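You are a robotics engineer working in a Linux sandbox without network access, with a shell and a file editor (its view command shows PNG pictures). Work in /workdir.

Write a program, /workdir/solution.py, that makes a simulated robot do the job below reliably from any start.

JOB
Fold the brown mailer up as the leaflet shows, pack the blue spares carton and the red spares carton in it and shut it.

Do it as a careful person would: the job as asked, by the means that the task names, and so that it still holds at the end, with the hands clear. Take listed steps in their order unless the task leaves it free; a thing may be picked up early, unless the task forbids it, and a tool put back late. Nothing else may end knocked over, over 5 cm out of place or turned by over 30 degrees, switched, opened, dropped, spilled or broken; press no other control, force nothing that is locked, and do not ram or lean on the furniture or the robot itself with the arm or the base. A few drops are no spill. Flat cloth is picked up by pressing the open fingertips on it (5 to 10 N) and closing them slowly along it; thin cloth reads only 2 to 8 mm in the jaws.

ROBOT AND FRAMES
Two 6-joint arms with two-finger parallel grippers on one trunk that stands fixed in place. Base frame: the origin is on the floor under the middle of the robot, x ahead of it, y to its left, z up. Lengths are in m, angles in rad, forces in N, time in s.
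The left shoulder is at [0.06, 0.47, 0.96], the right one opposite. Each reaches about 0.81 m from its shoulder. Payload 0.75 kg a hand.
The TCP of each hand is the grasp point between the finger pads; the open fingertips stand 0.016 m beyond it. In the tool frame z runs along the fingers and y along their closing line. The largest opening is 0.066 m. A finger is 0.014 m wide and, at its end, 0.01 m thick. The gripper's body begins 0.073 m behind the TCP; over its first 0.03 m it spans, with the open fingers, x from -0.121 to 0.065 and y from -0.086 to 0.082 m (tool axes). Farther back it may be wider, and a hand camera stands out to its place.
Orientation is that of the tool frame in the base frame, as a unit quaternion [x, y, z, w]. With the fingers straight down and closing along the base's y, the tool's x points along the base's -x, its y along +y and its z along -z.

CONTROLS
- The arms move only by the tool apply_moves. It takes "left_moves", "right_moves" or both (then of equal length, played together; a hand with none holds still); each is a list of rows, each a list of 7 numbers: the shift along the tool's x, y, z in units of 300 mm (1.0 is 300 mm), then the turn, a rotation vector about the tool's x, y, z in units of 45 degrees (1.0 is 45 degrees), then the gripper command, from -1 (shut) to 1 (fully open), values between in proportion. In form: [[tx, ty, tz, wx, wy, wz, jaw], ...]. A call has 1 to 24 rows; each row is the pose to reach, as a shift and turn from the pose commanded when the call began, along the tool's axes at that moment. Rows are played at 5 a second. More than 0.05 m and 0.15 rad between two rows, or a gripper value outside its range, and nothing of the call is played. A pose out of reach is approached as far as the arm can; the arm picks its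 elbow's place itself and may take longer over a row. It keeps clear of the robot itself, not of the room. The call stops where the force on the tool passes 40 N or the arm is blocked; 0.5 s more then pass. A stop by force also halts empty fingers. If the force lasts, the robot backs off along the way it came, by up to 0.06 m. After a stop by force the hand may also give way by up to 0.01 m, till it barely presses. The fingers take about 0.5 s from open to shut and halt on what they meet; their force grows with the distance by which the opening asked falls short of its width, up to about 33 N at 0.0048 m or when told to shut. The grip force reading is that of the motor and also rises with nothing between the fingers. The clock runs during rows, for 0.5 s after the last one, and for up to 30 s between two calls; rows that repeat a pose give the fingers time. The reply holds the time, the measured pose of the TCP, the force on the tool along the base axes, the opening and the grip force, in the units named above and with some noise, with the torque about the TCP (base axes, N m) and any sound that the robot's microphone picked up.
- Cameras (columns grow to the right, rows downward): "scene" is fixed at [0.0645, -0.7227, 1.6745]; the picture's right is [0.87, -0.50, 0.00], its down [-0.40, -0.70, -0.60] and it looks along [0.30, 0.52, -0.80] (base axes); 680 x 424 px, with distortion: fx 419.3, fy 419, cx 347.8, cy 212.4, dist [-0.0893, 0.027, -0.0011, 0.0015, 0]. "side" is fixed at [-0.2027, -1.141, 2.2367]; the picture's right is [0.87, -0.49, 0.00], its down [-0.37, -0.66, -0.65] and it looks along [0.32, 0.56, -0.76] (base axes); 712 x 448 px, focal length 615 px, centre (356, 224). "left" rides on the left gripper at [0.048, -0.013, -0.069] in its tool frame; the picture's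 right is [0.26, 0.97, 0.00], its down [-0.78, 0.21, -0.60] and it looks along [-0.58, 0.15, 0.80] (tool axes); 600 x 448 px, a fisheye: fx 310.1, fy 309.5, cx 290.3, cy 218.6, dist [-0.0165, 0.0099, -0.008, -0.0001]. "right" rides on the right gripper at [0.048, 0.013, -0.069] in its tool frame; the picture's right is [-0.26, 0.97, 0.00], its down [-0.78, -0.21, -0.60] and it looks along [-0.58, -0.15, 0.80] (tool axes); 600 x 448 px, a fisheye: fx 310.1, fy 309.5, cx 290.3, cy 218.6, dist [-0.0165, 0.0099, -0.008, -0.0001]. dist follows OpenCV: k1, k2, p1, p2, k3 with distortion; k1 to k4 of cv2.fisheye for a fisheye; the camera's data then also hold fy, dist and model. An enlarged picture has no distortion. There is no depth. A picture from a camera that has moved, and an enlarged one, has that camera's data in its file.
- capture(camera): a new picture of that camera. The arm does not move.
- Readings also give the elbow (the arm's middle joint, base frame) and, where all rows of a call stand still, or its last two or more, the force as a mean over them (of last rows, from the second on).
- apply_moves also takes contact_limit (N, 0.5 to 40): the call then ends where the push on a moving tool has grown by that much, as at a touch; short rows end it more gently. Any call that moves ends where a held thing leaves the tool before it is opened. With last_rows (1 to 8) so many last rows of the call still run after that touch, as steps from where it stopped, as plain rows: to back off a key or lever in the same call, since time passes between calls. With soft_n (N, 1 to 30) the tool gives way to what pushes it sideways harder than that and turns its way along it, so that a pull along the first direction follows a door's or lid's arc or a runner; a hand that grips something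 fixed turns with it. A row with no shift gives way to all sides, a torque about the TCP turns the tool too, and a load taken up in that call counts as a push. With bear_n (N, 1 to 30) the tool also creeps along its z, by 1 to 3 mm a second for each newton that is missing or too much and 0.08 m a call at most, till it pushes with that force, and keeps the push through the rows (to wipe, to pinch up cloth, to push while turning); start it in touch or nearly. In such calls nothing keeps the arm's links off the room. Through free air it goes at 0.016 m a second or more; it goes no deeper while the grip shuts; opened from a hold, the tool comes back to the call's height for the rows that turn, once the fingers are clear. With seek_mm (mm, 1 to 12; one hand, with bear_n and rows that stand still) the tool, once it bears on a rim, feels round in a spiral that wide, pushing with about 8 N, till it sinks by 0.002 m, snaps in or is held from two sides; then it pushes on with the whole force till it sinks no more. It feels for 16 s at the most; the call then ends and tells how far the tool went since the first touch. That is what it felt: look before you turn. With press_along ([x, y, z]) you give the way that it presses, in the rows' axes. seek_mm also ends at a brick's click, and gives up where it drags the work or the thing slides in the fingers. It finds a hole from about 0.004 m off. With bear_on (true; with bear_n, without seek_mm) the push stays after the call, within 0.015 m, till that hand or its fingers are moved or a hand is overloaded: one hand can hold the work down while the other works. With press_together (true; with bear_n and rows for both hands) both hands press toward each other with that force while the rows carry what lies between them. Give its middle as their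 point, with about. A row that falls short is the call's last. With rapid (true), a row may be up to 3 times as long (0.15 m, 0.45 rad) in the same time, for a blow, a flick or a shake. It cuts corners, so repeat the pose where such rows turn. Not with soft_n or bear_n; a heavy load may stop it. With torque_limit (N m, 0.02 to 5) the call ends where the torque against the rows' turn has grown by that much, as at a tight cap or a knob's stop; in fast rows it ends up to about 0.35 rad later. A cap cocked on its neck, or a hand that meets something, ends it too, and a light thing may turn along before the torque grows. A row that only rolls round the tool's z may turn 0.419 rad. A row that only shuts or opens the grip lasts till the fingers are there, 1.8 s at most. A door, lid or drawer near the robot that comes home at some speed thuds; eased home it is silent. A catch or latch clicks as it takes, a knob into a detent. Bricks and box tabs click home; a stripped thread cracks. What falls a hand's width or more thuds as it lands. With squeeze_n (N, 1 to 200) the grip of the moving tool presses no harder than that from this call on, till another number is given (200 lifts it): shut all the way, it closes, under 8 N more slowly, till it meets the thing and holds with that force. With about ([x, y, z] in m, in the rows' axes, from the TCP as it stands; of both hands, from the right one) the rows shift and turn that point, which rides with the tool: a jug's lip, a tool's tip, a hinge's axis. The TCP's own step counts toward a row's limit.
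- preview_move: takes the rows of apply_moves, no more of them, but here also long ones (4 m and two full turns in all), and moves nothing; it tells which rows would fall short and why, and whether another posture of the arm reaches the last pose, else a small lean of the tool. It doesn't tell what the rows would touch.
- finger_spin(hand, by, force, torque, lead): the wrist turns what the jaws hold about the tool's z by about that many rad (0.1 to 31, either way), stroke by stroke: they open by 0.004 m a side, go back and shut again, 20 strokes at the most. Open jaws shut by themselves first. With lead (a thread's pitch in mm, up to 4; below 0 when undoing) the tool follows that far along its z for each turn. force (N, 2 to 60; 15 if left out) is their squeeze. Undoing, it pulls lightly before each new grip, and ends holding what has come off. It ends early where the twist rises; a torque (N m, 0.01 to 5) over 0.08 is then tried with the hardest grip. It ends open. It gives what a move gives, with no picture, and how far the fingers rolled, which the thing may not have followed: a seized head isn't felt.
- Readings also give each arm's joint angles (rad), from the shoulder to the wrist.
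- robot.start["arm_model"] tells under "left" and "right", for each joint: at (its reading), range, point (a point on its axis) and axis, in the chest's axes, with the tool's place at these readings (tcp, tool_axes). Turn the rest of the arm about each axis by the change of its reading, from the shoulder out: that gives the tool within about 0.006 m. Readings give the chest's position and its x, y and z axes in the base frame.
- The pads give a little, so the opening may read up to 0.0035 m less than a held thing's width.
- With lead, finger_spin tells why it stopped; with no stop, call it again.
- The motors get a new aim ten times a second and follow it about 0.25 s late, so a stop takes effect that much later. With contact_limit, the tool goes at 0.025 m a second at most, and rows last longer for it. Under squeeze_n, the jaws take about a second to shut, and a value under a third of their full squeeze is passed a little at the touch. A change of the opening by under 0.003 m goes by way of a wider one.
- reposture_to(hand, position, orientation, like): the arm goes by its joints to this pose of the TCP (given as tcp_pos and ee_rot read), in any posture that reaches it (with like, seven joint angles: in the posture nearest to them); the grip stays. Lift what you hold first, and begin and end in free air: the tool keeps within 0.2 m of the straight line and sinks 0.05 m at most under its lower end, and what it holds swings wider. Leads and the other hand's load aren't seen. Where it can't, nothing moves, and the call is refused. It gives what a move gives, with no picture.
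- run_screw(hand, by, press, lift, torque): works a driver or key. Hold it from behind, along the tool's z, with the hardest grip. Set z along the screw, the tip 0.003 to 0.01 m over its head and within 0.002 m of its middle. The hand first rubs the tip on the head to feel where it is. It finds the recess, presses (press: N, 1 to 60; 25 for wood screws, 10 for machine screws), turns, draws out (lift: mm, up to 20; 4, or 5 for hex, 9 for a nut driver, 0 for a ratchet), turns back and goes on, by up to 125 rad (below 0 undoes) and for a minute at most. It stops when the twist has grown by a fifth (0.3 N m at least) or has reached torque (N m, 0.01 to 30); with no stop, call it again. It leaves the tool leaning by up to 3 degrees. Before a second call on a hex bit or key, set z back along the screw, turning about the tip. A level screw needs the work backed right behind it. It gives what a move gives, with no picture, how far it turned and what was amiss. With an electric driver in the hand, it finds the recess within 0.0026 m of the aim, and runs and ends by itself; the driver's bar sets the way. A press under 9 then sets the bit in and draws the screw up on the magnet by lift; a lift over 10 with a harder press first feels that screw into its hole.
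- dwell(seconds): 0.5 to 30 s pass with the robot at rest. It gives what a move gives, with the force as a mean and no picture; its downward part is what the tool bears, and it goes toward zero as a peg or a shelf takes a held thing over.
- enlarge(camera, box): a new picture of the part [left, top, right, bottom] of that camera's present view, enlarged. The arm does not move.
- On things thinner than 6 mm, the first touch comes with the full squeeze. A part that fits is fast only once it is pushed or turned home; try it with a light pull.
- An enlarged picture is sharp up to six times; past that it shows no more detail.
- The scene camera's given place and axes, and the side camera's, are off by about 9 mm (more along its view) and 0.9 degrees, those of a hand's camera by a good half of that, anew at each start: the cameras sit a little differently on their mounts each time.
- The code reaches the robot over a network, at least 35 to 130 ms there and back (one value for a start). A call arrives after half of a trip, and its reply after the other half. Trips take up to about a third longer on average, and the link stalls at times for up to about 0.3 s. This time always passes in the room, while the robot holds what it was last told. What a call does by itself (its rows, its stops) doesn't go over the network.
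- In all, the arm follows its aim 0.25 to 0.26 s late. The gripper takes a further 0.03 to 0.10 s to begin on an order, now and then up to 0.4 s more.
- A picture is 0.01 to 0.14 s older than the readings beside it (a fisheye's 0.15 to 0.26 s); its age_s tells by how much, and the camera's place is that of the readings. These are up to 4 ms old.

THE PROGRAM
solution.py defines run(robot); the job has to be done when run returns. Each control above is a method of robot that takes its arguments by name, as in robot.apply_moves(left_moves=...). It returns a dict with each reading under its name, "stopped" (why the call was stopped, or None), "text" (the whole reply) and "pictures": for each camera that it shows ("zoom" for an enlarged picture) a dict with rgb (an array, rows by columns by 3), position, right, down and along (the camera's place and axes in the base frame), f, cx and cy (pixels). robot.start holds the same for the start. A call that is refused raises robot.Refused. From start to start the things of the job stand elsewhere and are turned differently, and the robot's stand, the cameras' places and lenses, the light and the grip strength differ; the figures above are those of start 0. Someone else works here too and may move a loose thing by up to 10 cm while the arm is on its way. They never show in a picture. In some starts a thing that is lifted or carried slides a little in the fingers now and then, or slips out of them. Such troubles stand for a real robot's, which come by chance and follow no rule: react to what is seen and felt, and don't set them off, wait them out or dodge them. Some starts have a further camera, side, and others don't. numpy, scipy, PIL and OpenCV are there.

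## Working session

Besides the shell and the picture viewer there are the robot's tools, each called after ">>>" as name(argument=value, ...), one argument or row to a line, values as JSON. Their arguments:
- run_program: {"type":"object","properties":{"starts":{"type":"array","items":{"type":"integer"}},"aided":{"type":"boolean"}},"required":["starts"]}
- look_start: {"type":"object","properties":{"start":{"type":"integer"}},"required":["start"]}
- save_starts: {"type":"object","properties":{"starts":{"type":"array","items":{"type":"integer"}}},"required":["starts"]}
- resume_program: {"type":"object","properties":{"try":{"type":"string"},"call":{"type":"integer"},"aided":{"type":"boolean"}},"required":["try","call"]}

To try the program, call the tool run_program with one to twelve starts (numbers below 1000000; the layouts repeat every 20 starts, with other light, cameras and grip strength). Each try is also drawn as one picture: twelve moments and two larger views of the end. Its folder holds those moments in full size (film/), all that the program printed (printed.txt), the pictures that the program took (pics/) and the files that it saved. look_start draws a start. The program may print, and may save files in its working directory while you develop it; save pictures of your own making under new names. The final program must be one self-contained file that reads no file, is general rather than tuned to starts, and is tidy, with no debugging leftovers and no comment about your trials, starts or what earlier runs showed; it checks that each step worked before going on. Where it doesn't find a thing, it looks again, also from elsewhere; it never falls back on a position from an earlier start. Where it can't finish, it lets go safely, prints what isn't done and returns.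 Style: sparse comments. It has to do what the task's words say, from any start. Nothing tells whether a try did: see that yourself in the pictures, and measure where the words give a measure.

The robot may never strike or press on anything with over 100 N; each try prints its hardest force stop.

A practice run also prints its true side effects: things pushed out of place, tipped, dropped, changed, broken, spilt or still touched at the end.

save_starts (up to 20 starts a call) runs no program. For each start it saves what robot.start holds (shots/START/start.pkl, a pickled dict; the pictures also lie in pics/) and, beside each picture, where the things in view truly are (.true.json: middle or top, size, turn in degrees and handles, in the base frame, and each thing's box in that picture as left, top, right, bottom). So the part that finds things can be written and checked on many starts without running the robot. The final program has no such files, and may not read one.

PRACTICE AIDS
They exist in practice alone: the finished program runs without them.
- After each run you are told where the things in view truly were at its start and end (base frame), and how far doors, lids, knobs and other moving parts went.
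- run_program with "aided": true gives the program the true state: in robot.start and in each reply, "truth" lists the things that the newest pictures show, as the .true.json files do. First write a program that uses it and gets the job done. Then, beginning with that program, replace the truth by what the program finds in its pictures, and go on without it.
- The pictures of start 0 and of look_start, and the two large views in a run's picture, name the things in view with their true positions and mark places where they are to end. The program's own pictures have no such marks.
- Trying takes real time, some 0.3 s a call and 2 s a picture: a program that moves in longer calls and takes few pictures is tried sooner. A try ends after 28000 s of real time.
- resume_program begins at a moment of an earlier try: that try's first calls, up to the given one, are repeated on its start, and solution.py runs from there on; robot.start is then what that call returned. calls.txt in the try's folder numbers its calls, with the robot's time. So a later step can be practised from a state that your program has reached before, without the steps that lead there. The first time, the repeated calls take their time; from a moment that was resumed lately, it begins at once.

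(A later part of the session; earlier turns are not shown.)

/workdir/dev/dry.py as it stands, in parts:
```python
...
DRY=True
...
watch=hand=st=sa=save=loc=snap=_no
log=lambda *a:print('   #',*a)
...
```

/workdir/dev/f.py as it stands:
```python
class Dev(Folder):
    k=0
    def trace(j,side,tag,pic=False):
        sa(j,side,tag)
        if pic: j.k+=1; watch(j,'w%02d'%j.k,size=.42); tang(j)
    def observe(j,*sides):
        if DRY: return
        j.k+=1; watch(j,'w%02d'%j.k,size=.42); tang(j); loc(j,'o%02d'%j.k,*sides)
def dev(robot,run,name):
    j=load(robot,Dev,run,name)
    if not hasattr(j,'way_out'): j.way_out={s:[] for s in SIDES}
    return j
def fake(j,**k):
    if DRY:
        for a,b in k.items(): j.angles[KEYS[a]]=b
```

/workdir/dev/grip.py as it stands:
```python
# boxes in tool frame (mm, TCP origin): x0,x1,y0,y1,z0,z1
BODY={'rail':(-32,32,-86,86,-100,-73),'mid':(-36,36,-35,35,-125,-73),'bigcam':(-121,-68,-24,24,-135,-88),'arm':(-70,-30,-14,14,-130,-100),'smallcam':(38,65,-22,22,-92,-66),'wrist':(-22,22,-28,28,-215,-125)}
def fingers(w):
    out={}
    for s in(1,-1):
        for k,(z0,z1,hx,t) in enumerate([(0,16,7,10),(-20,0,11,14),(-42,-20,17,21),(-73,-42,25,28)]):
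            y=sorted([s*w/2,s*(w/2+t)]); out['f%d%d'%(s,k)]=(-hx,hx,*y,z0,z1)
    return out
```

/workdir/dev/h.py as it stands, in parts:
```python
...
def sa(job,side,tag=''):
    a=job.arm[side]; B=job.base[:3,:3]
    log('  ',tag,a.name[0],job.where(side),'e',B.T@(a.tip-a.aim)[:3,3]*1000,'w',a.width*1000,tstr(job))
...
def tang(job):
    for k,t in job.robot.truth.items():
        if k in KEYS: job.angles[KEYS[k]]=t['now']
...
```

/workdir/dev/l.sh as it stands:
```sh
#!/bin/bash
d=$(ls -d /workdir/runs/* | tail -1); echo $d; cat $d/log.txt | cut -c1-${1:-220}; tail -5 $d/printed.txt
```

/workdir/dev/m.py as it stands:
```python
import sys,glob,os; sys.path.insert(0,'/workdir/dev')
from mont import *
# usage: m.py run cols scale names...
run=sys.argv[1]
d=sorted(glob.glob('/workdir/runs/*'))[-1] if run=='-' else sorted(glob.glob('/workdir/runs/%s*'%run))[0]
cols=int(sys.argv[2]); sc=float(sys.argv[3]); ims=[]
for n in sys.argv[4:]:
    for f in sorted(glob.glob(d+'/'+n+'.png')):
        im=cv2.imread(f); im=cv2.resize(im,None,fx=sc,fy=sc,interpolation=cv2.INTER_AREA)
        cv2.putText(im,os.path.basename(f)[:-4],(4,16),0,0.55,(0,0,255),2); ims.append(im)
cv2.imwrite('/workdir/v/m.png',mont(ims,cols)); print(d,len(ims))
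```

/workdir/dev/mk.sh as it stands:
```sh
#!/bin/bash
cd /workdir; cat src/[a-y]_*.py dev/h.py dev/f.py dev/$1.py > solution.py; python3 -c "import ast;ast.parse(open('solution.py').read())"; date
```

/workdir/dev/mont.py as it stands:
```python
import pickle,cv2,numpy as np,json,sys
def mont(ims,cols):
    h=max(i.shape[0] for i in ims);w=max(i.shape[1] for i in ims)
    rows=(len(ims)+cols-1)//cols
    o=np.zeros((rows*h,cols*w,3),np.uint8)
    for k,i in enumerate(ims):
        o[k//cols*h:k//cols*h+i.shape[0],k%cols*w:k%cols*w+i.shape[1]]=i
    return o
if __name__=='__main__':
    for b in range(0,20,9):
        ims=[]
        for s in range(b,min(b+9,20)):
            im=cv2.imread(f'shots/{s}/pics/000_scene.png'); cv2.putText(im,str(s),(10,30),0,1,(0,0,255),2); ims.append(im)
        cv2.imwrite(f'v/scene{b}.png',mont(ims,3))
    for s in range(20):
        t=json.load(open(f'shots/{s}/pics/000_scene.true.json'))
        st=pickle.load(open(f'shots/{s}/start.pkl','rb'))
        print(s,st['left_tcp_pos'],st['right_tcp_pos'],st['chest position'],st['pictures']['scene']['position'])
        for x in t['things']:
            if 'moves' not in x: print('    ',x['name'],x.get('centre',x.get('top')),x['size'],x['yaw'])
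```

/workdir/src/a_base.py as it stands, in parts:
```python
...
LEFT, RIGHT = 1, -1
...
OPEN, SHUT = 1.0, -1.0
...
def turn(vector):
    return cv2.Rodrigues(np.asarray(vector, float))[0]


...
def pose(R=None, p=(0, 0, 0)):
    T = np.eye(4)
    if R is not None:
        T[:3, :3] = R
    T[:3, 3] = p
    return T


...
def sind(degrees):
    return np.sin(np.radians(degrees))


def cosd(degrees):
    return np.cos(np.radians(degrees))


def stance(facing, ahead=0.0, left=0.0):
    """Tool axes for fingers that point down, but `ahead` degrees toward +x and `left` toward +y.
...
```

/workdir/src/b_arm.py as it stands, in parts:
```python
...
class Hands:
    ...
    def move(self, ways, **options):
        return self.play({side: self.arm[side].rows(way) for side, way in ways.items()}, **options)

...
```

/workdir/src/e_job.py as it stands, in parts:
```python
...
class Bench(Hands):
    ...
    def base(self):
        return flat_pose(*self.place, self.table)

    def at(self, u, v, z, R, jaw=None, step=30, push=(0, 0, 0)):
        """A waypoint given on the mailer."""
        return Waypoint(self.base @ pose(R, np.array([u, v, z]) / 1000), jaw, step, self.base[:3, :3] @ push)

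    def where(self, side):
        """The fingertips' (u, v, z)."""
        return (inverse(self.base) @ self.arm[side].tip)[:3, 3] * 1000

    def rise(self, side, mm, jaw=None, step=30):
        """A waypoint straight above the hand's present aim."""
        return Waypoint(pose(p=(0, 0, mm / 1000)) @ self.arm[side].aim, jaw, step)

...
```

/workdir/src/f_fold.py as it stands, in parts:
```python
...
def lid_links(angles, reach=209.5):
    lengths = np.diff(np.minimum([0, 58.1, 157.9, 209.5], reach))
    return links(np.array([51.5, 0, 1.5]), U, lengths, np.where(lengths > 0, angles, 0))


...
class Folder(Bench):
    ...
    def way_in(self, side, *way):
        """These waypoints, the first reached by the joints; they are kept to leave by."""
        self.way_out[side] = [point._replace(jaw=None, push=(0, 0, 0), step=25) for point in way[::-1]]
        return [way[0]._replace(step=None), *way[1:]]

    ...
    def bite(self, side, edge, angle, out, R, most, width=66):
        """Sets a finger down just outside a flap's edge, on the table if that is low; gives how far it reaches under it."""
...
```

>>> resume_program(
  try="036_start19",
  call=49,
  aided=true,
)

```text
start 19: the program ran to its end; ended at 103 s after 22 calls; force stops 0; side effects: mailer is still touched; picture: runs/040_start19/film.png
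truly, at the start (base frame, m): brown mailer middle [0.351, 0.015, 0.741], turned -65.0 degrees; blue spares carton middle [0.625, -0.107, 0.748], turned 157.0 degrees; brown mailer inside top [0.354, 0.017, 0.743], turned -65.0 degrees; red spares carton middle [0.524, -0.144, 0.748], turned -38.0 degrees; brown mailer right inner wall middle [0.429, -0.154, 0.741], turned to -0.0 degrees (shut 90.0, open 0.0); brown mailer right wall top middle [0.416, -0.126, 0.741], turned to -0.0 degrees (shut 90.0, open 0.0); brown mailer right outer wall middle [0.402, -0.096, 0.741], turned to -0.0 degrees (shut 90.0, open 0.0); brown mailer right front ear middle [0.326, -0.12, 0.741], turned to -0.0 degrees (shut 90.0, open 0.0); fifth rib middle [0.459, -0.373, 0.762], turned 0.0 degrees; third rib middle [0.491, -0.369, 0.762], turned 0.0 degrees; brown mailer left outer wall middle [0.3, 0.126, 0.741], turned to -0.0 degrees (shut 90.0, open 0.0); brown mailer right back ear middle [0.47, -0.054, 0.741], turned to 0.0 degrees (shut 90.0, open 0.0); brown mailer left wall top middle [0.286, 0.156, 0.741], turned to -0.0 degrees (shut 90.0, open 0.0); brown mailer left back ear middle [0.376, 0.15, 0.741], turned to 0.0 degrees (shut 90.0, open 0.0); brown mailer left inner wall middle [0.273, 0.184, 0.741], turned to -0.0 degrees (shut 90.0, open 0.0); seventh rib middle [0.523, -0.377, 0.762], turned 0.0 degrees
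truly, at the end (base frame, m): brown mailer middle [0.353, 0.125, 0.741], turned -69.0 degrees; blue spares carton middle [0.625, -0.107, 0.748], turned 157.0 degrees; brown mailer inside top [0.357, 0.126, 0.743], turned -69.0 degrees; red spares carton middle [0.524, -0.144, 0.748], turned -38.0 degrees; brown mailer front wall middle [0.278, 0.096, 0.742], turned to 0.1 degrees (shut 90.0, open 0.0); brown mailer back wall middle [0.428, 0.154, 0.742], turned to 0.8 degrees (shut 90.0, open 0.0); brown mailer right outer wall middle [0.396, 0.01, 0.742], turned to 0.2 degrees (shut 90.0, open 0.0); brown mailer right front ear middle [0.319, -0.008, 0.742], turned to 0.0 degrees (shut 90.0, open 0.0); brown mailer left outer wall middle [0.31, 0.239, 0.742], turned to 0.0 degrees (shut 90.0, open 0.0); brown mailer right back ear middle [0.467, 0.048, 0.742], turned to 0.0 degrees (shut 90.0, open 0.0); brown mailer left front ear middle [0.239, 0.202, 0.742], turned to 0.0 degrees (shut 90.0, open 0.0); brown mailer right wall top middle [0.408, -0.02, 0.742], turned to -0.1 degrees (shut 90.0, open 0.0); brown mailer left back ear middle [0.387, 0.258, 0.742], turned to 0.1 degrees (shut 90.0, open 0.0); brown mailer lid middle [0.502, 0.181, 0.742], turned to -1.2 degrees (shut 90.0, open 0.0); brown mailer left wall top middle [0.298, 0.27, 0.742], turned to -0.0 degrees (shut 90.0, open 0.0); brown mailer left lid wing middle [0.466, 0.278, 0.742], turned to 0.0 degrees (shut 90.0, open 0.0)
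truly, parts that move: brown mailer right inner wall turns from 90 (shut) to 0 (open) degrees: -0 at the start, -0 to 0.1 on the way, 0.1 at the end; brown mailer right wall top turns from 90 (shut) to 0 (open) degrees: -0 at the start, -0.1 to -0 on the way, -0.1 at the end; brown mailer right outer wall turns from 90 (shut) to 0 (open) degrees: -0 at the start, -0 to 0.2 on the way, 0.2 at the end; brown mailer right front ear turns from 90 (shut) to 0 (open) degrees: -0 at the start, -0 to -0 on the way, 0 at the end; brown mailer left outer wall turns from 90 (shut) to 0 (open) degrees: -0 at the start, -0 to -0 on the way, 0 at the end; brown mailer right back ear turns from 90 (shut) to 0 (open) degrees: 0 at the start, 0 to 0 on the way, 0 at the end; brown mailer left wall top turns from 90 (shut) to 0 (open) degrees: -0 at the start, -0 to -0 on the way, -0 at the end; brown mailer left back ear turns from 90 (shut) to 0 (open) degrees: 0 at the start, 0 to 0.1 on the way, 0.1 at the end
```

```bash
cd /workdir; dev/l.sh | grep -v '^## w'; python3 dev/m.py - 5 0.45 'w*'
```

```text
/workdir/runs/040_start19
   4 l [226.9, 46.0, 30.4] e [0.5, 0.9, -1.0] w 65.7 B=4 Lid=4  | box err -4 4 1.0 tilt 0
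   6 l [224.3, 46.3, 44.1] e [0.3, 1.2, -1.2] w 65.7 B=6 Lid=7 T=2  | box err -4 4 1.0 tilt 0
   8 l [221.0, 46.0, 57.7] e [0.6, 0.9, -1.2] w 65.7 B=8 Lid=9 T=3  | box err -4 4 1.0 tilt 0
   10 l [216.2, 46.1, 71.3] e [0.2, 1.0, -1.0] w 65.7 B=10 Lid=12 T=4  | box err -4 4 1.0 tilt 0
   12 l [199.2, 38.8, 82.7] e [-11.4, -6.4, -2.5] w 65.9   | box err -4 4 1.0 tilt 0
   15 l [186.3, 35.9, 96.1] e [-17.1, -9.2, -3.6] w 65.9   | box err -4 4 1.0 tilt 0
   18 l [181.9, 37.3, 109.0] e [-13.8, -7.8, -3.8] w 65.9   | box err -4 4 1.0 tilt 0
   21 l [174.7, 38.5, 122.0] e [-12.2, -6.6, -3.3] w 65.9   | box err -4 4 1.0 tilt 0
   24 l [166.2, 39.9, 133.7] e [-11.0, -5.2, -3.4] w 65.9   | box err -4 4 1.0 tilt 0
   27 l [157.0, 41.7, 144.5] e [-9.7, -3.4, -3.5] w 65.9   | box err -4 4 1.0 tilt 0
/workdir/runs/040_start19 10
```

View /workdir/v/m.png

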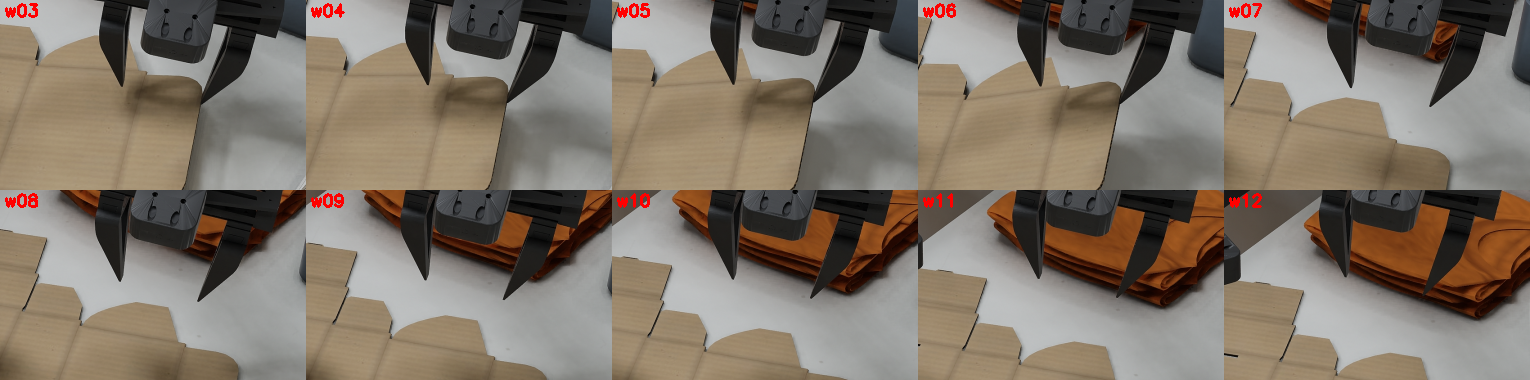

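```bash
cd /workdir; cat > dev/x3.py <<'E'
def run(robot):
    j=dev(robot,'036','hold0')
    def F(j,tag,z=0):
        if DRY: return 0
        j.k+=1; w=j.where(LEFT); watch(j,'w%02d'%j.k,(w[0]-10,45,w[2]-10),.26); tang(j); sa(j,LEFT,tag)
    for al,tilt in ((6,4),):
        R=stance(-90,-tilt,-3)
        edge = lambda more: lid_links(np.array([more, np.interp(more, [0, 12, 30], [0, 14, 20]), min(more / 3, 5)]))
        ov=j.bite(LEFT,edge(0)[0]+45*V,0,U,R,20)
        def point(more,force,gap=0):
            spot,angle=edge(more)
            R=stance(-90,-tilt+min(angle*.9,45),-3)
            way=lambda a: cosd(a)*U+sind(a)*Z
            P=spot+45*V+.5*way(angle-90)+gap*U-33*R[:,1]*np.sign(R[0,1])
            return j.at(*P,R,OPEN,30,force*(1.2*min(more/10,1)*way(angle+90)-np.interp(angle,[25,60],[al,4])*way(angle)))
        p=point(0,1); d=j.arm[LEFT].push; t=p._replace(push=p.push+d)
        j.move({LEFT:[p._replace(step=3,push=d),t,t]})
        j.move({LEFT:[p,point(.5,1),point(2,1),point(4,1)]}); F(j,'4')
        for m in (6,8,10,12,15,18,21,24,27):
            j.move({LEFT:[point(m-1,1),point(m,1)]}); F(j,str(m))
E
dev/mk.sh x3; python3 dev/dry.py | cut -c1-170 | tail -10
```

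```text
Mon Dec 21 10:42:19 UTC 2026
 4 hh73 | l ->[226,45,26] q3>61 q4 -1..5 q5>58 q6 -53..-47 body(80,smallcam,tuck) fing(-1,f10,tuck) z80 x0.45
 2 hh62 | l ->[224,45,37] q3>73 q4 -6..-3 q5>54 q6 -45..-43 body(104,smallcam,l.wing) fing(23,f-10,lid) z106 x0.45
 2 hh51 | l ->[221,45,49] q3>78 q4 -11..-8 q5>50 q6 -41..-38 body(108,rail,l.wing) fing(31,f-10,lid) z110 x0.99
 2 hh40 | l ->[217,45,59] q3>82 q4 -17..-14 q5>47 q6 -36..-33 body(111,rail,lid) fing(39,f-10,lid) z113 x0.99
 2 hh30 | l ->[213,45,70] q3>86 q4 -23..-20 q5>45 q6 -29..-26 body(113,rail,back) fing(46,f-10,lid) z115 x0.99
 2 hh20 | l ->[207,45,80] q3>90 q4 -31..-28 q5>43 q6 -21..-18 body(115,rail,back) fing(55,f-10,lid) z118 x0.99
 2 hh11 | l ->[202,45,90] q3>93 q4 -37..-35 q5>42 q6 -14..-12 body(117,rail,back) fing(63,f-10,lid) z120 x0.99
 2 hh4 | l ->[195,44,100] q3>95 q4 -43..-41 q5>43 q6 -8..-5 body(120,rail,back) fing(70,f-10,lid) z122 x0.99
 2 hh-2 | l ->[188,44,109] q3>98 q4 -49..-47 q5>43 q6 -1..0 body(122,rail,back) fing(77,f-10,lid) z124 x0.99
 2 hh-8 | l ->[181,44,118] q3>100 q4 -54..-53 q5>44 q6 5..5 body(123,rail,back) fing(84,f-10,lid) z125 x0.99
```

```bash
cd /workdir; sed -i 's/for m in (6,8,10,12,15,18,21,24,27):/for m in (6,8,10,12,15,18,21):/' dev/x3.py; cat >> dev/x3.py <<'E'
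        j.move({LEFT:[point(m,.6) for m in (18,15,12,9,6)]+[point(5,0,20),j.rise(LEFT,0)][:1]}); F(j,'rest')
E
dev/mk.sh x3; python3 dev/dry.py | cut -c1-170 | tail -2
```

```text
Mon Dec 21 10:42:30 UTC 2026
 2 hh4 | l ->[195,44,100] q3>95 q4 -43..-41 q5>43 q6 -8..-5 body(120,rail,back) fing(70,f-10,lid) z122 x0.99
 9 hh11 | l ->[245,45,32] q3>68 q4 -37..-3 q5>42 q6 -47..-12 body(105,rail,l.wing) fing(23,f-10,lid) z106 x0.46
```

>>> resume_program(
  try="036_start19",
  call=49,
  aided=true,
)

```text
start 19: the program ran to its end; ended at 105 s after 20 calls; force stops 0; side effects: mailer is still touched; picture: runs/041_start19/film.png
truly, at the start (base frame, m): brown mailer middle [0.351, 0.015, 0.741], turned -65.0 degrees; blue spares carton middle [0.625, -0.107, 0.748], turned 157.0 degrees; brown mailer inside top [0.354, 0.017, 0.743], turned -65.0 degrees; red spares carton middle [0.524, -0.144, 0.748], turned -38.0 degrees; brown mailer right inner wall middle [0.429, -0.154, 0.741], turned to -0.0 degrees (shut 90.0, open 0.0); brown mailer right wall top middle [0.416, -0.126, 0.741], turned to -0.0 degrees (shut 90.0, open 0.0); brown mailer right outer wall middle [0.402, -0.096, 0.741], turned to -0.0 degrees (shut 90.0, open 0.0); brown mailer right front ear middle [0.326, -0.12, 0.741], turned to -0.0 degrees (shut 90.0, open 0.0); fifth rib middle [0.459, -0.373, 0.762], turned 0.0 degrees; third rib middle [0.491, -0.369, 0.762], turned 0.0 degrees; brown mailer left outer wall middle [0.3, 0.126, 0.741], turned to -0.0 degrees (shut 90.0, open 0.0); brown mailer right back ear middle [0.47, -0.054, 0.741], turned to 0.0 degrees (shut 90.0, open 0.0); brown mailer left wall top middle [0.286, 0.156, 0.741], turned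 to -0.0 degrees (shut 90.0, open 0.0); brown mailer left back ear middle [0.376, 0.15, 0.741], turned to 0.0 degrees (shut 90.0, open 0.0); brown mailer left inner wall middle [0.273, 0.184, 0.741], turned to -0.0 degrees (shut 90.0, open 0.0); seventh rib middle [0.523, -0.377, 0.762], turned 0.0 degrees
truly, at the end (base frame, m): brown mailer middle [0.353, 0.125, 0.741], turned -69.0 degrees; blue spares carton middle [0.625, -0.107, 0.748], turned 157.0 degrees; brown mailer inside top [0.357, 0.126, 0.743], turned -69.0 degrees; red spares carton middle [0.524, -0.144, 0.748], turned -38.0 degrees; brown mailer tuck flap middle [0.572, 0.208, 0.745], turned to 0.2 degrees (shut 90.0, open 0.0); brown mailer front wall middle [0.278, 0.096, 0.742], turned to 0.1 degrees (shut 90.0, open 0.0); brown mailer back wall middle [0.428, 0.154, 0.742], turned to 0.2 degrees (shut 90.0, open 0.0); brown mailer lid middle [0.502, 0.181, 0.743], turned to 1.2 degrees (shut 90.0, open 0.0); brown mailer left lid wing middle [0.466, 0.278, 0.743], turned to 1.4 degrees (shut 90.0, open 0.0); brown mailer right outer wall middle [0.396, 0.01, 0.742], turned to 0.2 degrees (shut 90.0, open 0.0); brown mailer right front ear middle [0.319, -0.008, 0.742], turned to 0.0 degrees (shut 90.0, open 0.0); brown mailer left outer wall middle [0.31, 0.239, 0.742], turned to 0.0 degrees (shut 90.0, open 0.0); brown mailer right back ear middle [0.467, 0.048, 0.742], turned to 0.0 degrees (shut 90.0, open 0.0); brown mailer left front ear middle [0.239, 0.202, 0.742], turned to 0.0 degrees (shut 90.0, open 0.0); brown mailer right wall top middle [0.408, -0.02, 0.742], turned to -0.1 degrees (shut 90.0, open 0.0); brown mailer left back ear middle [0.387, 0.258, 0.742], turned to 0.1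 degrees (shut 90.0, open 0.0)
truly, parts that move: brown mailer right inner wall turns from 90 (shut) to 0 (open) degrees: -0 at the start, -0 to 0.1 on the way, 0.1 at the end; brown mailer right wall top turns from 90 (shut) to 0 (open) degrees: -0 at the start, -0.1 to -0 on the way, -0.1 at the end; brown mailer right outer wall turns from 90 (shut) to 0 (open) degrees: -0 at the start, -0 to 0.2 on the way, 0.2 at the end; brown mailer right front ear turns from 90 (shut) to 0 (open) degrees: -0 at the start, -0 to -0 on the way, 0 at the end; brown mailer left outer wall turns from 90 (shut) to 0 (open) degrees: -0 at the start, -0 to -0 on the way, 0 at the end; brown mailer right back ear turns from 90 (shut) to 0 (open) degrees: 0 at the start, 0 to 0 on the way, 0 at the end; brown mailer left wall top turns from 90 (shut) to 0 (open) degrees: -0 at the start, -0 to -0 on the way, -0 at the end; brown mailer left back ear turns from 90 (shut) to 0 (open) degrees: 0 at the start, 0 to 0.1 on the way, 0.1 at the end
```

```bash
cd /workdir; dev/l.sh | grep -v '^## w'; python3 dev/m.py - 5 0.4 'w*'
```

```text
/workdir/runs/041_start19
   4 l [226.8, 45.8, 25.9] e [0.7, 0.9, -0.2] w 65.7 B=4 Lid=5  | box err -4 4 1.0 tilt 0
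   6 l [224.5, 46.3, 36.9] e [0.5, 1.4, -0.5] w 65.7 B=6 Lid=7 T=2  | box err -4 4 1.0 tilt 0
   8 l [221.4, 46.0, 48.3] e [0.5, 1.2, -0.2] w 65.7 B=7 Lid=10 T=4  | box err -4 4 1.0 tilt 0
   10 l [217.6, 46.0, 59.2] e [0.4, 1.3, -0.2] w 65.7 B=9 Lid=12 T=5  | box err -4 4 1.0 tilt 0
   12 l [212.6, 45.7, 70.0] e [0.1, 1.1, 0.2] w 65.7 B=11 Lid=14 T=6  | box err -4 4 1.0 tilt 0
   15 l [197.8, 39.6, 78.8] e [-9.6, -5.0, -1.6] w 65.5   | box err -4 4 1.0 tilt 0
   18 l [184.2, 35.6, 84.5] e [-17.4, -9.0, -5.8] w 65.5   | box err -4 4 1.0 tilt 0
   21 l [182.7, 38.1, 94.7] e [-12.6, -6.4, -5.1] w 65.5   | box err -4 4 1.0 tilt 0
   rest l [245.6, 47.2, 32.7] e [0.4, 2.4, 0.8] w 65.5   | box err -4 4 1.0 tilt 0
/workdir/runs/041_start19 9
```

View /workdir/v/m.png

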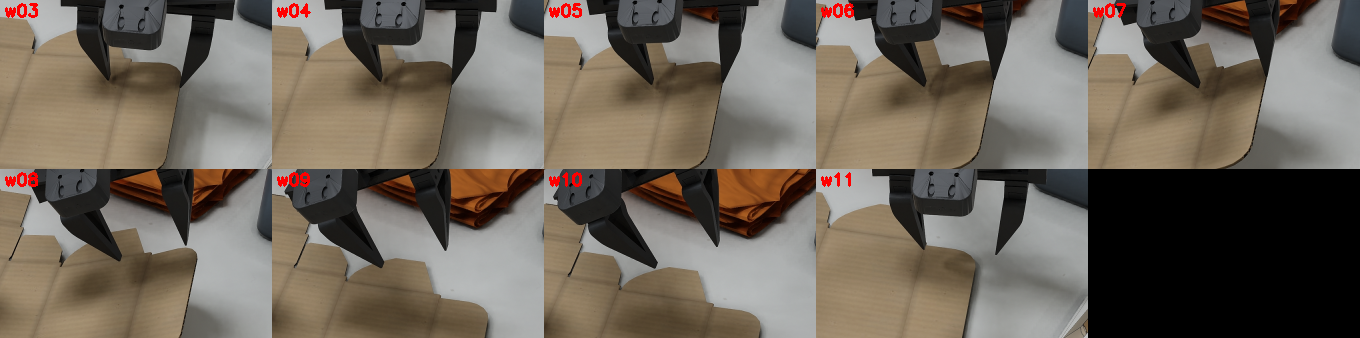

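```bash
cd /workdir; cat > dev/x3.py <<'E'
def run(robot):
    j=dev(robot,'036','hold0')
    def F(j,tag,z=0):
        if DRY: return 0
        j.k+=1; w=j.where(LEFT); watch(j,'w%02d'%j.k,(w[0]+25,45,w[2]-10),.08); tang(j); sa(j,LEFT,tag)
    for al,tilt,m0,co in ((6,4,6,.9),(4,3,6,.9)):
        R=stance(-90,-tilt,-1)
        edge = lambda more: lid_links(np.array([more, np.interp(more, [0, 12, 30], [0, 14, 20]), min(more / 3, 5)]))
        ov=j.bite(LEFT,edge(0)[0]+45*V,0,U,R,20)
        def point(more,force,gap=0):
            spot,angle=edge(more)
            R=stance(-90,-tilt+min(angle*co,45),-1)
            way=lambda a: cosd(a)*U+sind(a)*Z
            P=spot+45*V+.5*way(angle-90)+gap*U-33*R[:,1]*np.sign(R[0,1])
            return j.at(*P,R,OPEN,30,force*(1.2*min(more/10,1)*way(angle+90)-np.interp(angle,[25,60],[al,4])*way(angle)))
        p=point(0,1); d=j.arm[LEFT].push; t=p._replace(push=p.push+d)
        j.move({LEFT:[p._replace(step=3,push=d),t,t]}); F(j,'touch')
        j.move({LEFT:[p,point(.5,1),point(2,1),point(4,1),point(m0,1)]}); F(j,'up')
        for k in range(3):
            j.move({LEFT:[point(m0,1)]*20}); F(j,'wait')
        j.move({LEFT:[point(m,.6) for m in (4,)]+[point(3,0,20),j.rise(LEFT,30)]})
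E
dev/mk.sh x3; python3 dev/dry.py | cut -c1-170 | tail -1
```

```text
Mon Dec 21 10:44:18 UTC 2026
 5 hh61 | l ->[224,45,67] q3>62 q4 -8..-2 q5>59 q6 -49..-42 body(97,smallcam,tuck) fing(14,f-10,lid) z99 x0.45
```

>>> resume_program(
  try="036_start19",
  call=49,
  aided=true,
)

```text
start 19: the program ran to its end; ended at 133 s after 24 calls; force stops 0; side effects: mailer is still touched; picture: runs/042_start19/film.png
truly, at the start (base frame, m): brown mailer middle [0.351, 0.015, 0.741], turned -65.0 degrees; blue spares carton middle [0.625, -0.107, 0.748], turned 157.0 degrees; brown mailer inside top [0.354, 0.017, 0.743], turned -65.0 degrees; red spares carton middle [0.524, -0.144, 0.748], turned -38.0 degrees; brown mailer right inner wall middle [0.429, -0.154, 0.741], turned to -0.0 degrees (shut 90.0, open 0.0); brown mailer right wall top middle [0.416, -0.126, 0.741], turned to -0.0 degrees (shut 90.0, open 0.0); brown mailer right outer wall middle [0.402, -0.096, 0.741], turned to -0.0 degrees (shut 90.0, open 0.0); brown mailer right front ear middle [0.326, -0.12, 0.741], turned to -0.0 degrees (shut 90.0, open 0.0); fifth rib middle [0.459, -0.373, 0.762], turned 0.0 degrees; third rib middle [0.491, -0.369, 0.762], turned 0.0 degrees; brown mailer left outer wall middle [0.3, 0.126, 0.741], turned to -0.0 degrees (shut 90.0, open 0.0); brown mailer right back ear middle [0.47, -0.054, 0.741], turned to 0.0 degrees (shut 90.0, open 0.0); brown mailer left wall top middle [0.286, 0.156, 0.741], turned to -0.0 degrees (shut 90.0, open 0.0); brown mailer left back ear middle [0.376, 0.15, 0.741], turned to 0.0 degrees (shut 90.0, open 0.0); brown mailer left inner wall middle [0.273, 0.184, 0.741], turned to -0.0 degrees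 (shut 90.0, open 0.0); seventh rib middle [0.523, -0.377, 0.762], turned 0.0 degrees
truly, at the end (base frame, m): brown mailer middle [0.353, 0.125, 0.741], turned -69.0 degrees; blue spares carton middle [0.625, -0.107, 0.748], turned 157.0 degrees; brown mailer inside top [0.357, 0.126, 0.743], turned -69.0 degrees; red spares carton middle [0.524, -0.144, 0.748], turned -38.0 degrees; brown mailer front wall middle [0.278, 0.097, 0.742], turned to 0.1 degrees (shut 90.0, open 0.0); brown mailer tuck flap middle [0.572, 0.208, 0.742], turned to 1.1 degrees (shut 90.0, open 0.0); brown mailer back wall middle [0.428, 0.154, 0.742], turned to 0.1 degrees (shut 90.0, open 0.0); brown mailer lid middle [0.502, 0.181, 0.742], turned to -0.2 degrees (shut 90.0, open 0.0); brown mailer right outer wall middle [0.396, 0.01, 0.742], turned to 0.2 degrees (shut 90.0, open 0.0); brown mailer left lid wing middle [0.466, 0.278, 0.742], turned to 1.2 degrees (shut 90.0, open 0.0); brown mailer right front ear middle [0.319, -0.008, 0.742], turned to 0.1 degrees (shut 90.0, open 0.0); brown mailer left outer wall middle [0.31, 0.24, 0.741], turned to 0.0 degrees (shut 90.0, open 0.0); brown mailer right back ear middle [0.466, 0.048, 0.742], turned to 0.0 degrees (shut 90.0, open 0.0); brown mailer left front ear middle [0.239, 0.202, 0.742], turned to 0.0 degrees (shut 90.0, open 0.0); brown mailer right wall top middle [0.408, -0.02, 0.742], turned to -0.1 degrees (shut 90.0, open 0.0); brown mailer left back ear middle [0.387, 0.258, 0.742], turned to 0.1 degrees (shut 90.0, open 0.0)
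truly, parts that move: brown mailer right inner wall turns from 90 (shut) to 0 (open) degrees: -0 at the start, -0 to 0.1 on the way, 0.1 at the end; brown mailer right wall top turns from 90 (shut) to 0 (open) degrees: -0 at the start, -0.1 to -0 on the way, -0.1 at the end; brown mailer right outer wall turns from 90 (shut) to 0 (open) degrees: -0 at the start, -0 to 0.2 on the way, 0.2 at the end; brown mailer right front ear turns from 90 (shut) to 0 (open) degrees: -0 at the start, -0 to 0.1 on the way, 0.1 at the end; brown mailer left outer wall turns from 90 (shut) to 0 (open) degrees: -0 at the start, -0 to -0 on the way, 0 at the end; brown mailer right back ear turns from 90 (shut) to 0 (open) degrees: 0 at the start, 0 to 0 on the way, 0 at the end; brown mailer left wall top turns from 90 (shut) to 0 (open) degrees: -0 at the start, -0 to -0 on the way, -0 at the end; brown mailer left back ear turns from 90 (shut) to 0 (open) degrees: 0 at the start, 0 to 0.1 on the way, 0.1 at the end
```

```bash
cd /workdir; dev/l.sh | grep -v '^## w'; python3 dev/m.py - 5 0.4 'w*'
```

```text
/workdir/runs/042_start19
   touch l [229.1, 46.2, 4.1] e [1.0, 1.2, 0.8] w 65.7   | box err -4 4 1.0 tilt 0
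   up l [224.5, 46.5, 37.4] e [0.6, 1.5, -0.1] w 65.7 B=6 Lid=7 T=2  | box err -4 4 1.0 tilt 0
   wait l [224.3, 46.4, 37.9] e [0.4, 1.5, 0.5] w 65.7 B=6 Lid=7 T=2  | box err -4 4 1.0 tilt 0
   wait l [224.3, 46.6, 38.4] e [0.4, 1.6, 1.0] w 65.7 B=6 Lid=7 T=2  | box err -4 4 1.0 tilt 0
   wait l [224.1, 46.5, 38.9] e [0.2, 1.6, 1.4] w 65.7 B=6 Lid=8 T=2  | box err -4 4 1.0 tilt 0
   touch l [228.8, 46.5, 3.4] e [0.8, 1.5, 0.7] w 66.0   | box err -4 4 1.0 tilt 0
   up l [224.7, 46.6, 37.4] e [0.6, 1.7, 0.5] w 66.0 B=6 Lid=7 T=2  | box err -4 4 1.0 tilt 0
   wait l [224.6, 46.5, 38.2] e [0.6, 1.5, 1.3] w 66.0 B=6 Lid=7 T=2  | box err -4 4 1.0 tilt 0
   wait l [224.4, 46.6, 38.9] e [0.3, 1.7, 2.0] w 66.0 B=6 Lid=7 T=2  | box err -4 4 1.0 tilt 0
   wait l [224.3, 46.6, 39.4] e [0.2, 1.6, 2.6] w 66.0 B=7 Lid=7 T=2  | box err -4 4 1.0 tilt 0
/workdir/runs/042_start19 10
```

View /workdir/v/m.png

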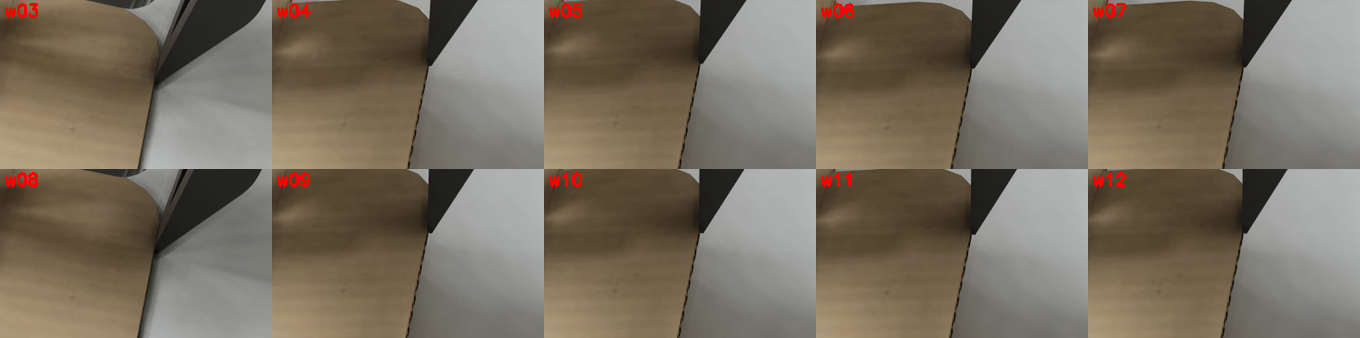

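```bash
cd /workdir; cat > dev/x3.py <<'E'
def run(robot):
    j=dev(robot,'036','hold0')
    def F(j,tag,z=0):
        if DRY: return 0
        j.k+=1; w=j.where(LEFT); watch(j,'w%02d'%j.k,(w[0]-10,45,w[2]-10),.26); tang(j); sa(j,LEFT,tag); log('      F',j.base[:3,:3].T@j.arm[LEFT].force)
    for al,tilt,co in ((7,4,.4),):
        R=stance(-90,-tilt,-1)
        edge = lambda L: lid_links(np.array([np.interp(L,[0,7,13,22],[0,5,6,0]), L, min(L / 2.5, 9)]))
        ov=j.bite(LEFT,edge(0)[0]+45*V,0,U,R,20)
        def point(more,force,gap=0):
            spot,angle=edge(more)
            R=stance(-90,-tilt+min(angle*co,45),-1)
            way=lambda a: cosd(a)*U+sind(a)*Z
            P=spot+45*V+.5*way(angle-90)+gap*U-33*R[:,1]*np.sign(R[0,1])
            return j.at(*P,R,OPEN,30,force*(1.5*min(more/15,1)*way(angle+90)-al*way(angle)))
        p=point(0,1); d=j.arm[LEFT].push; t=p._replace(push=p.push+d)
        j.move({LEFT:[p._replace(step=3,push=d),t,t]})
        j.move({LEFT:[p,point(.5,1),point(2,1),point(4,1)]}); F(j,'4')
        for m in (7,10,13,17,22,26,30,35,40):
            j.move({LEFT:[point(m-1.5,1),point(m,1)]}); F(j,str(m))
        j.move({LEFT:[point(m,.3) for m in (34,28,22,16,10)]+[point(6,0,20)]}); F(j,'rest')
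E
dev/mk.sh x3; python3 dev/dry.py | cut -c1-170 | tail -2
```

```text
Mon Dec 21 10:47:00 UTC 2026
 2 hh23 | l ->[188,45,95] q3>83 q4 -14..-13 q5>55 q6 -34..-33 body(153,rail,back) fing(79,f-10,lid) z156 x0.99
 9 hh27 | l ->[245,45,34] q3>59 q4 -13..0 q5>56 q6 -50..-35 body(112,smallcam,tuck) fing(30,f-10,lid) z114 x0.99
```

>>> resume_program(
  try="036_start19",
  call=49,
  aided=true,
)

```text
start 19: the program ran to its end; ended at 107 s after 24 calls; force stops 0; side effects: mailer is still touched; picture: runs/043_start19/film.png
truly, at the start (base frame, m): brown mailer middle [0.351, 0.015, 0.741], turned -65.0 degrees; blue spares carton middle [0.625, -0.107, 0.748], turned 157.0 degrees; brown mailer inside top [0.354, 0.017, 0.743], turned -65.0 degrees; red spares carton middle [0.524, -0.144, 0.748], turned -38.0 degrees; brown mailer right inner wall middle [0.429, -0.154, 0.741], turned to -0.0 degrees (shut 90.0, open 0.0); brown mailer right wall top middle [0.416, -0.126, 0.741], turned to -0.0 degrees (shut 90.0, open 0.0); brown mailer right outer wall middle [0.402, -0.096, 0.741], turned to -0.0 degrees (shut 90.0, open 0.0); brown mailer right front ear middle [0.326, -0.12, 0.741], turned to -0.0 degrees (shut 90.0, open 0.0); fifth rib middle [0.459, -0.373, 0.762], turned 0.0 degrees; third rib middle [0.491, -0.369, 0.762], turned 0.0 degrees; brown mailer left outer wall middle [0.3, 0.126, 0.741], turned to -0.0 degrees (shut 90.0, open 0.0); brown mailer right back ear middle [0.47, -0.054, 0.741], turned to 0.0 degrees (shut 90.0, open 0.0); brown mailer left wall top middle [0.286, 0.156, 0.741], turned to -0.0 degrees (shut 90.0, open 0.0); brown mailer left back ear middle [0.376, 0.15, 0.741], turned to 0.0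 degrees (shut 90.0, open 0.0); brown mailer left inner wall middle [0.273, 0.184, 0.741], turned to -0.0 degrees (shut 90.0, open 0.0); seventh rib middle [0.523, -0.377, 0.762], turned 0.0 degrees
truly, at the end (base frame, m): brown mailer middle [0.353, 0.125, 0.741], turned -69.0 degrees; blue spares carton middle [0.625, -0.107, 0.748], turned 157.0 degrees; brown mailer inside top [0.357, 0.126, 0.743], turned -69.0 degrees; red spares carton middle [0.524, -0.144, 0.748], turned -38.0 degrees; brown mailer tuck flap middle [0.572, 0.208, 0.744], turned to -0.2 degrees (shut 90.0, open 0.0); brown mailer front wall middle [0.278, 0.096, 0.742], turned to 0.1 degrees (shut 90.0, open 0.0); brown mailer back wall middle [0.428, 0.154, 0.742], turned to 0.2 degrees (shut 90.0, open 0.0); brown mailer lid middle [0.502, 0.182, 0.743], turned to 0.9 degrees (shut 90.0, open 0.0); brown mailer left lid wing middle [0.466, 0.278, 0.743], turned to 0.3 degrees (shut 90.0, open 0.0); brown mailer right outer wall middle [0.396, 0.01, 0.742], turned to 0.2 degrees (shut 90.0, open 0.0); brown mailer right front ear middle [0.319, -0.008, 0.742], turned to 0.0 degrees (shut 90.0, open 0.0); brown mailer left outer wall middle [0.309, 0.239, 0.742], turned to 0.0 degrees (shut 90.0, open 0.0); brown mailer right back ear middle [0.467, 0.048, 0.742], turned to 0.0 degrees (shut 90.0, open 0.0); brown mailer left front ear middle [0.239, 0.202, 0.742], turned to 0.0 degrees (shut 90.0, open 0.0); brown mailer right wall top middle [0.408, -0.02, 0.742], turned to -0.1 degrees (shut 90.0, open 0.0); brown mailer left back ear middle [0.387, 0.258, 0.742], turned to 0.1 degrees (shut 90.0, open 0.0)
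truly, parts that move: brown mailer right inner wall turns from 90 (shut) to 0 (open) degrees: -0 at the start, -0 to 0.1 on the way, 0.1 at the end; brown mailer right wall top turns from 90 (shut) to 0 (open) degrees: -0 at the start, -0.1 to -0 on the way, -0.1 at the end; brown mailer right outer wall turns from 90 (shut) to 0 (open) degrees: -0 at the start, -0 to 0.2 on the way, 0.2 at the end; brown mailer right front ear turns from 90 (shut) to 0 (open) degrees: -0 at the start, -0 to -0 on the way, 0 at the end; brown mailer left outer wall turns from 90 (shut) to 0 (open) degrees: -0 at the start, -0 to -0 on the way, 0 at the end; brown mailer right back ear turns from 90 (shut) to 0 (open) degrees: 0 at the start, 0 to 0 on the way, 0 at the end; brown mailer left wall top turns from 90 (shut) to 0 (open) degrees: -0 at the start, -0 to -0 on the way, -0 at the end; brown mailer left back ear turns from 90 (shut) to 0 (open) degrees: 0 at the start, 0 to 0.1 on the way, 0.1 at the end
```

```bash
cd /workdir; dev/l.sh | grep -v '^## w'; python3 dev/m.py - 6 0.33 'w*'
```

```text
/workdir/runs/043_start19
   4 l [227.3, 46.4, 23.6] e [0.6, 1.4, -0.2] w 65.7 B=3 Lid=4  | box err -4 4 1.0 tilt 0
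      F [18.3, -6.9, -2.7]
   7 l [224.7, 46.6, 38.1] e [0.6, 1.6, -0.8] w 65.7 B=5 Lid=7 T=2  | box err -4 4 1.0 tilt 0
      F [16.4, -5.9, -3.1]
   10 l [222.1, 46.4, 48.3] e [0.7, 1.5, -0.0] w 65.7 B=6 Lid=9 T=3  | box err -4 4 1.0 tilt 0
      F [17.5, -5.7, -3.3]
   13 l [218.8, 46.6, 58.1] e [0.7, 1.6, 0.6] w 65.7 B=8 Lid=11 T=4  | box err -4 4 1.0 tilt 0
      F [16.2, -6.7, -1.5]
   17 l [217.9, 46.4, 59.8] e [1.5, 1.4, 1.1] w 65.7 B=8 Lid=12 T=5  | box err -4 4 1.0 tilt 0
      F [17.3, -6.4, -1.5]
   22 l [216.7, 46.7, 62.2] e [2.7, 1.8, 2.1] w 65.7 B=8 Lid=13 T=6  | box err -4 4 1.0 tilt 0
      F [16.3, -4.9, -0.5]
   26 l [212.2, 46.8, 70.9] e [2.9, 1.8, 2.1] w 65.7 B=8 Lid=15 T=7  | box err -4 4 1.0 tilt 0
      F [16.6, -7.0, 0.0]
   30 l [177.4, 29.3, 70.9] e [-26.7, -15.6, -6.0] w 65.8   | box err -4 4 1.0 tilt 0
      F [6.7, -8.5, -3.7]
   35 l [174.0, 34.0, 77.2] e [-22.7, -10.9, -9.3] w 65.8   | box err -4 4 1.0 tilt 0
      F [7.0, -9.2, -2.2]
   40 l [166.6, 35.8, 85.6] e [-21.9, -9.1, -9.8] w 65.8   | box err -4 4 1.0 tilt 0
      F [6.6, -9.1, -2.9]
   rest l [246.0, 47.2, 32.8] e [1.0, 2.2, -1.1] w 65.8   | box err -4 4 1.0 tilt 0
      F [-10.0, 8.5, 1.9]
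/workdir/runs/043_start19 11
```

View /workdir/v/m.png

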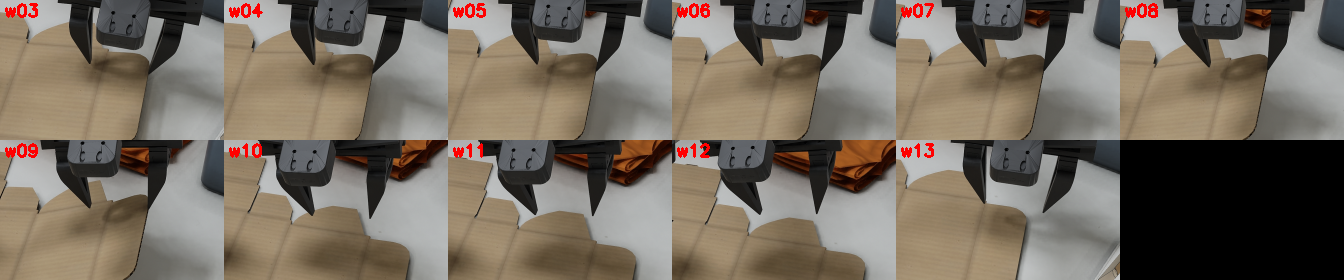

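```bash
cd /workdir; cat > dev/x3.py <<'E'
def run(robot):
    j=dev(robot,'036','hold0')
    def F(j,tag,z=0):
        if DRY: return 0
        j.k+=1; w=j.where(LEFT); watch(j,'w%02d'%j.k,(w[0]+10,45,w[2]-10),.2); tang(j); sa(j,LEFT,tag); log('      F',j.base[:3,:3].T@j.arm[LEFT].force)
    for al,tilt in ((5,4),):
        # roll toward -v (fingers point to -v): the corner on the -v side rises, so it leads
        edge = lambda more: lid_links(np.array([more, np.interp(more, [0, 12, 30], [0, 14, 20]), min(more / 3, 5)]))
        def point(more,force,gap=0):
            spot,angle=edge(more)
            R=turn(U*np.radians(-np.interp(more,[1,7],[1,30])))@stance(-90+np.interp(more,[6,9],[6,0]),-tilt,0)
            way=lambda a: cosd(a)*U+sind(a)*Z
            y=R[:,1]*np.sign(R[0,1]); x=R[:,0]*np.sign(R[1,0])
            P=spot+40*V+.7*way(angle-90)+gap*U-33*y+7*x
            return j.at(*P,R,OPEN,30,force*(1.2*min(more/10,1)*way(angle+90)-np.interp(angle,[25,60],[al,2.5])*way(angle)))
        s=point(0,0,7); up=lambda z:s._replace(tip=pose(p=(0,0,z))@s.tip)
        j.move({LEFT:j.way_in(LEFT,up(.11))+[up(.011),s._replace(step=4),s._replace(push=-2*Z),s._replace(push=-2*Z)]})
        p=point(0,1); d=j.arm[LEFT].push; t=p._replace(push=p.push+d)
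        j.move({LEFT:[p._replace(step=3,push=d),t,t]}); F(j,'touch')
        j.move({LEFT:[p,point(.5,1),point(1,1),point(2,1),point(3,1),point(4,1)]}); F(j,'4')
        for m in (6,8,10,12,15,19,23,27,33):
            j.move({LEFT:[point(m-1,1),point(m,1)]}); F(j,str(m))
        j.move({LEFT:[point(m,.5) for m in (28,23,18,13,10)]+[point(9,0,20)]}); F(j,'rest')
E
dev/mk.sh x3; python3 dev/dry.py | cut -c1-170
```

```text
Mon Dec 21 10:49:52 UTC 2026
19 hh69 | l ->[235,44,3] q3>50 q4 0..3 q5>67 q6 -46..-41 body(81,smallcam,tuck) fing(2,f-10,lid) z82 x0.48
 7 hh96 | l ->[228,44,3] q3>56 q4 3..3 q5>70 q6 -46..-46 body(80,smallcam,tuck) fing(-2,f10,tuck) z82 x0.47
 6 hh92 | l ->[226,44,30] q3>58 q4 3..17 q5>57 q6 -58..-46 body(80,smallcam,tuck) fing(-2,f10,tuck) z82 x0.47
 2 hh91 | l ->[223,44,43] q3>77 q4 23..30 q5>50 q6 -71..-64 body(91,smallcam,l.wing) fing(28,f10,tuck) z88 x0.50
 2 hh91 | l ->[220,46,55] q3>84 q4 37..37 q5>48 q6 -82..-80 body(89,smallcam,l.wing) fing(39,f10,tuck) z86 x0.50
 2 hh89 | l ->[216,47,68] q3>86 q4 36..36 q5>49 q6 -83..-83 body(101,smallcam,l.wing) fing(52,f10,tuck) z99 x0.49
 2 hh88 | l ->[210,47,81] q3>87 q4 36..36 q5>50 q6 -82..-82 body(113,smallcam,l.wing) fing(66,f10,tuck) z112 x0.99
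 2 hh88 | l ->[204,47,94] q3>88 q4 35..35 q5>51 q6 -81..-80 body(128,smallcam,l.wing) fing(81,f10,tuck) z127 x0.99
 2 hh88 | l ->[195,47,109] q3>89 q4 34..35 q5>51 q6 -79..-79 body(143,smallcam,l.wing) fing(97,f10,tuck) z143 x0.99
 2 hh81 | l ->[184,47,124] q3>91 q4 34..34 q5>52 q6 -78..-77 body(157,smallcam,l.wing) fing(112,f10,tuck) z158 x0.99
 2 hh72 | l ->[173,47,138] q3>93 q4 33..33 q5>52 q6 -76..-76 body(170,smallcam,l.wing) fing(125,f10,tuck) z172 x0.99
 2 hh57 | l ->[155,47,155] q3>95 q4 32..33 q5>53 q6 -74..-73 body(187,smallcam,l.wing) fing(143,f10,lid) z189 x0.99
 7 hh70 | l ->[238,47,61] q3>80 q4 33..36 q5>50 q6 -83..-75 body(106,smallcam,l.wing) fing(54,f10,tuck) z99 x0.49
```

```bash
cd /workdir; sed -i 's/stance(-90+np.interp(more,\[6,9\],\[6,0\])/stance(-90-np.interp(more,[6,9],[6,0])/' dev/x3.py; dev/mk.sh x3; python3 dev/dry.py | cut -c1-170 | tail -1
```

```text
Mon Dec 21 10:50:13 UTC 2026
 7 hh70 | l ->[238,47,61] q3>80 q4 33..36 q5>50 q6 -83..-75 body(106,smallcam,l.wing) fing(54,f10,tuck) z99 x0.49
```

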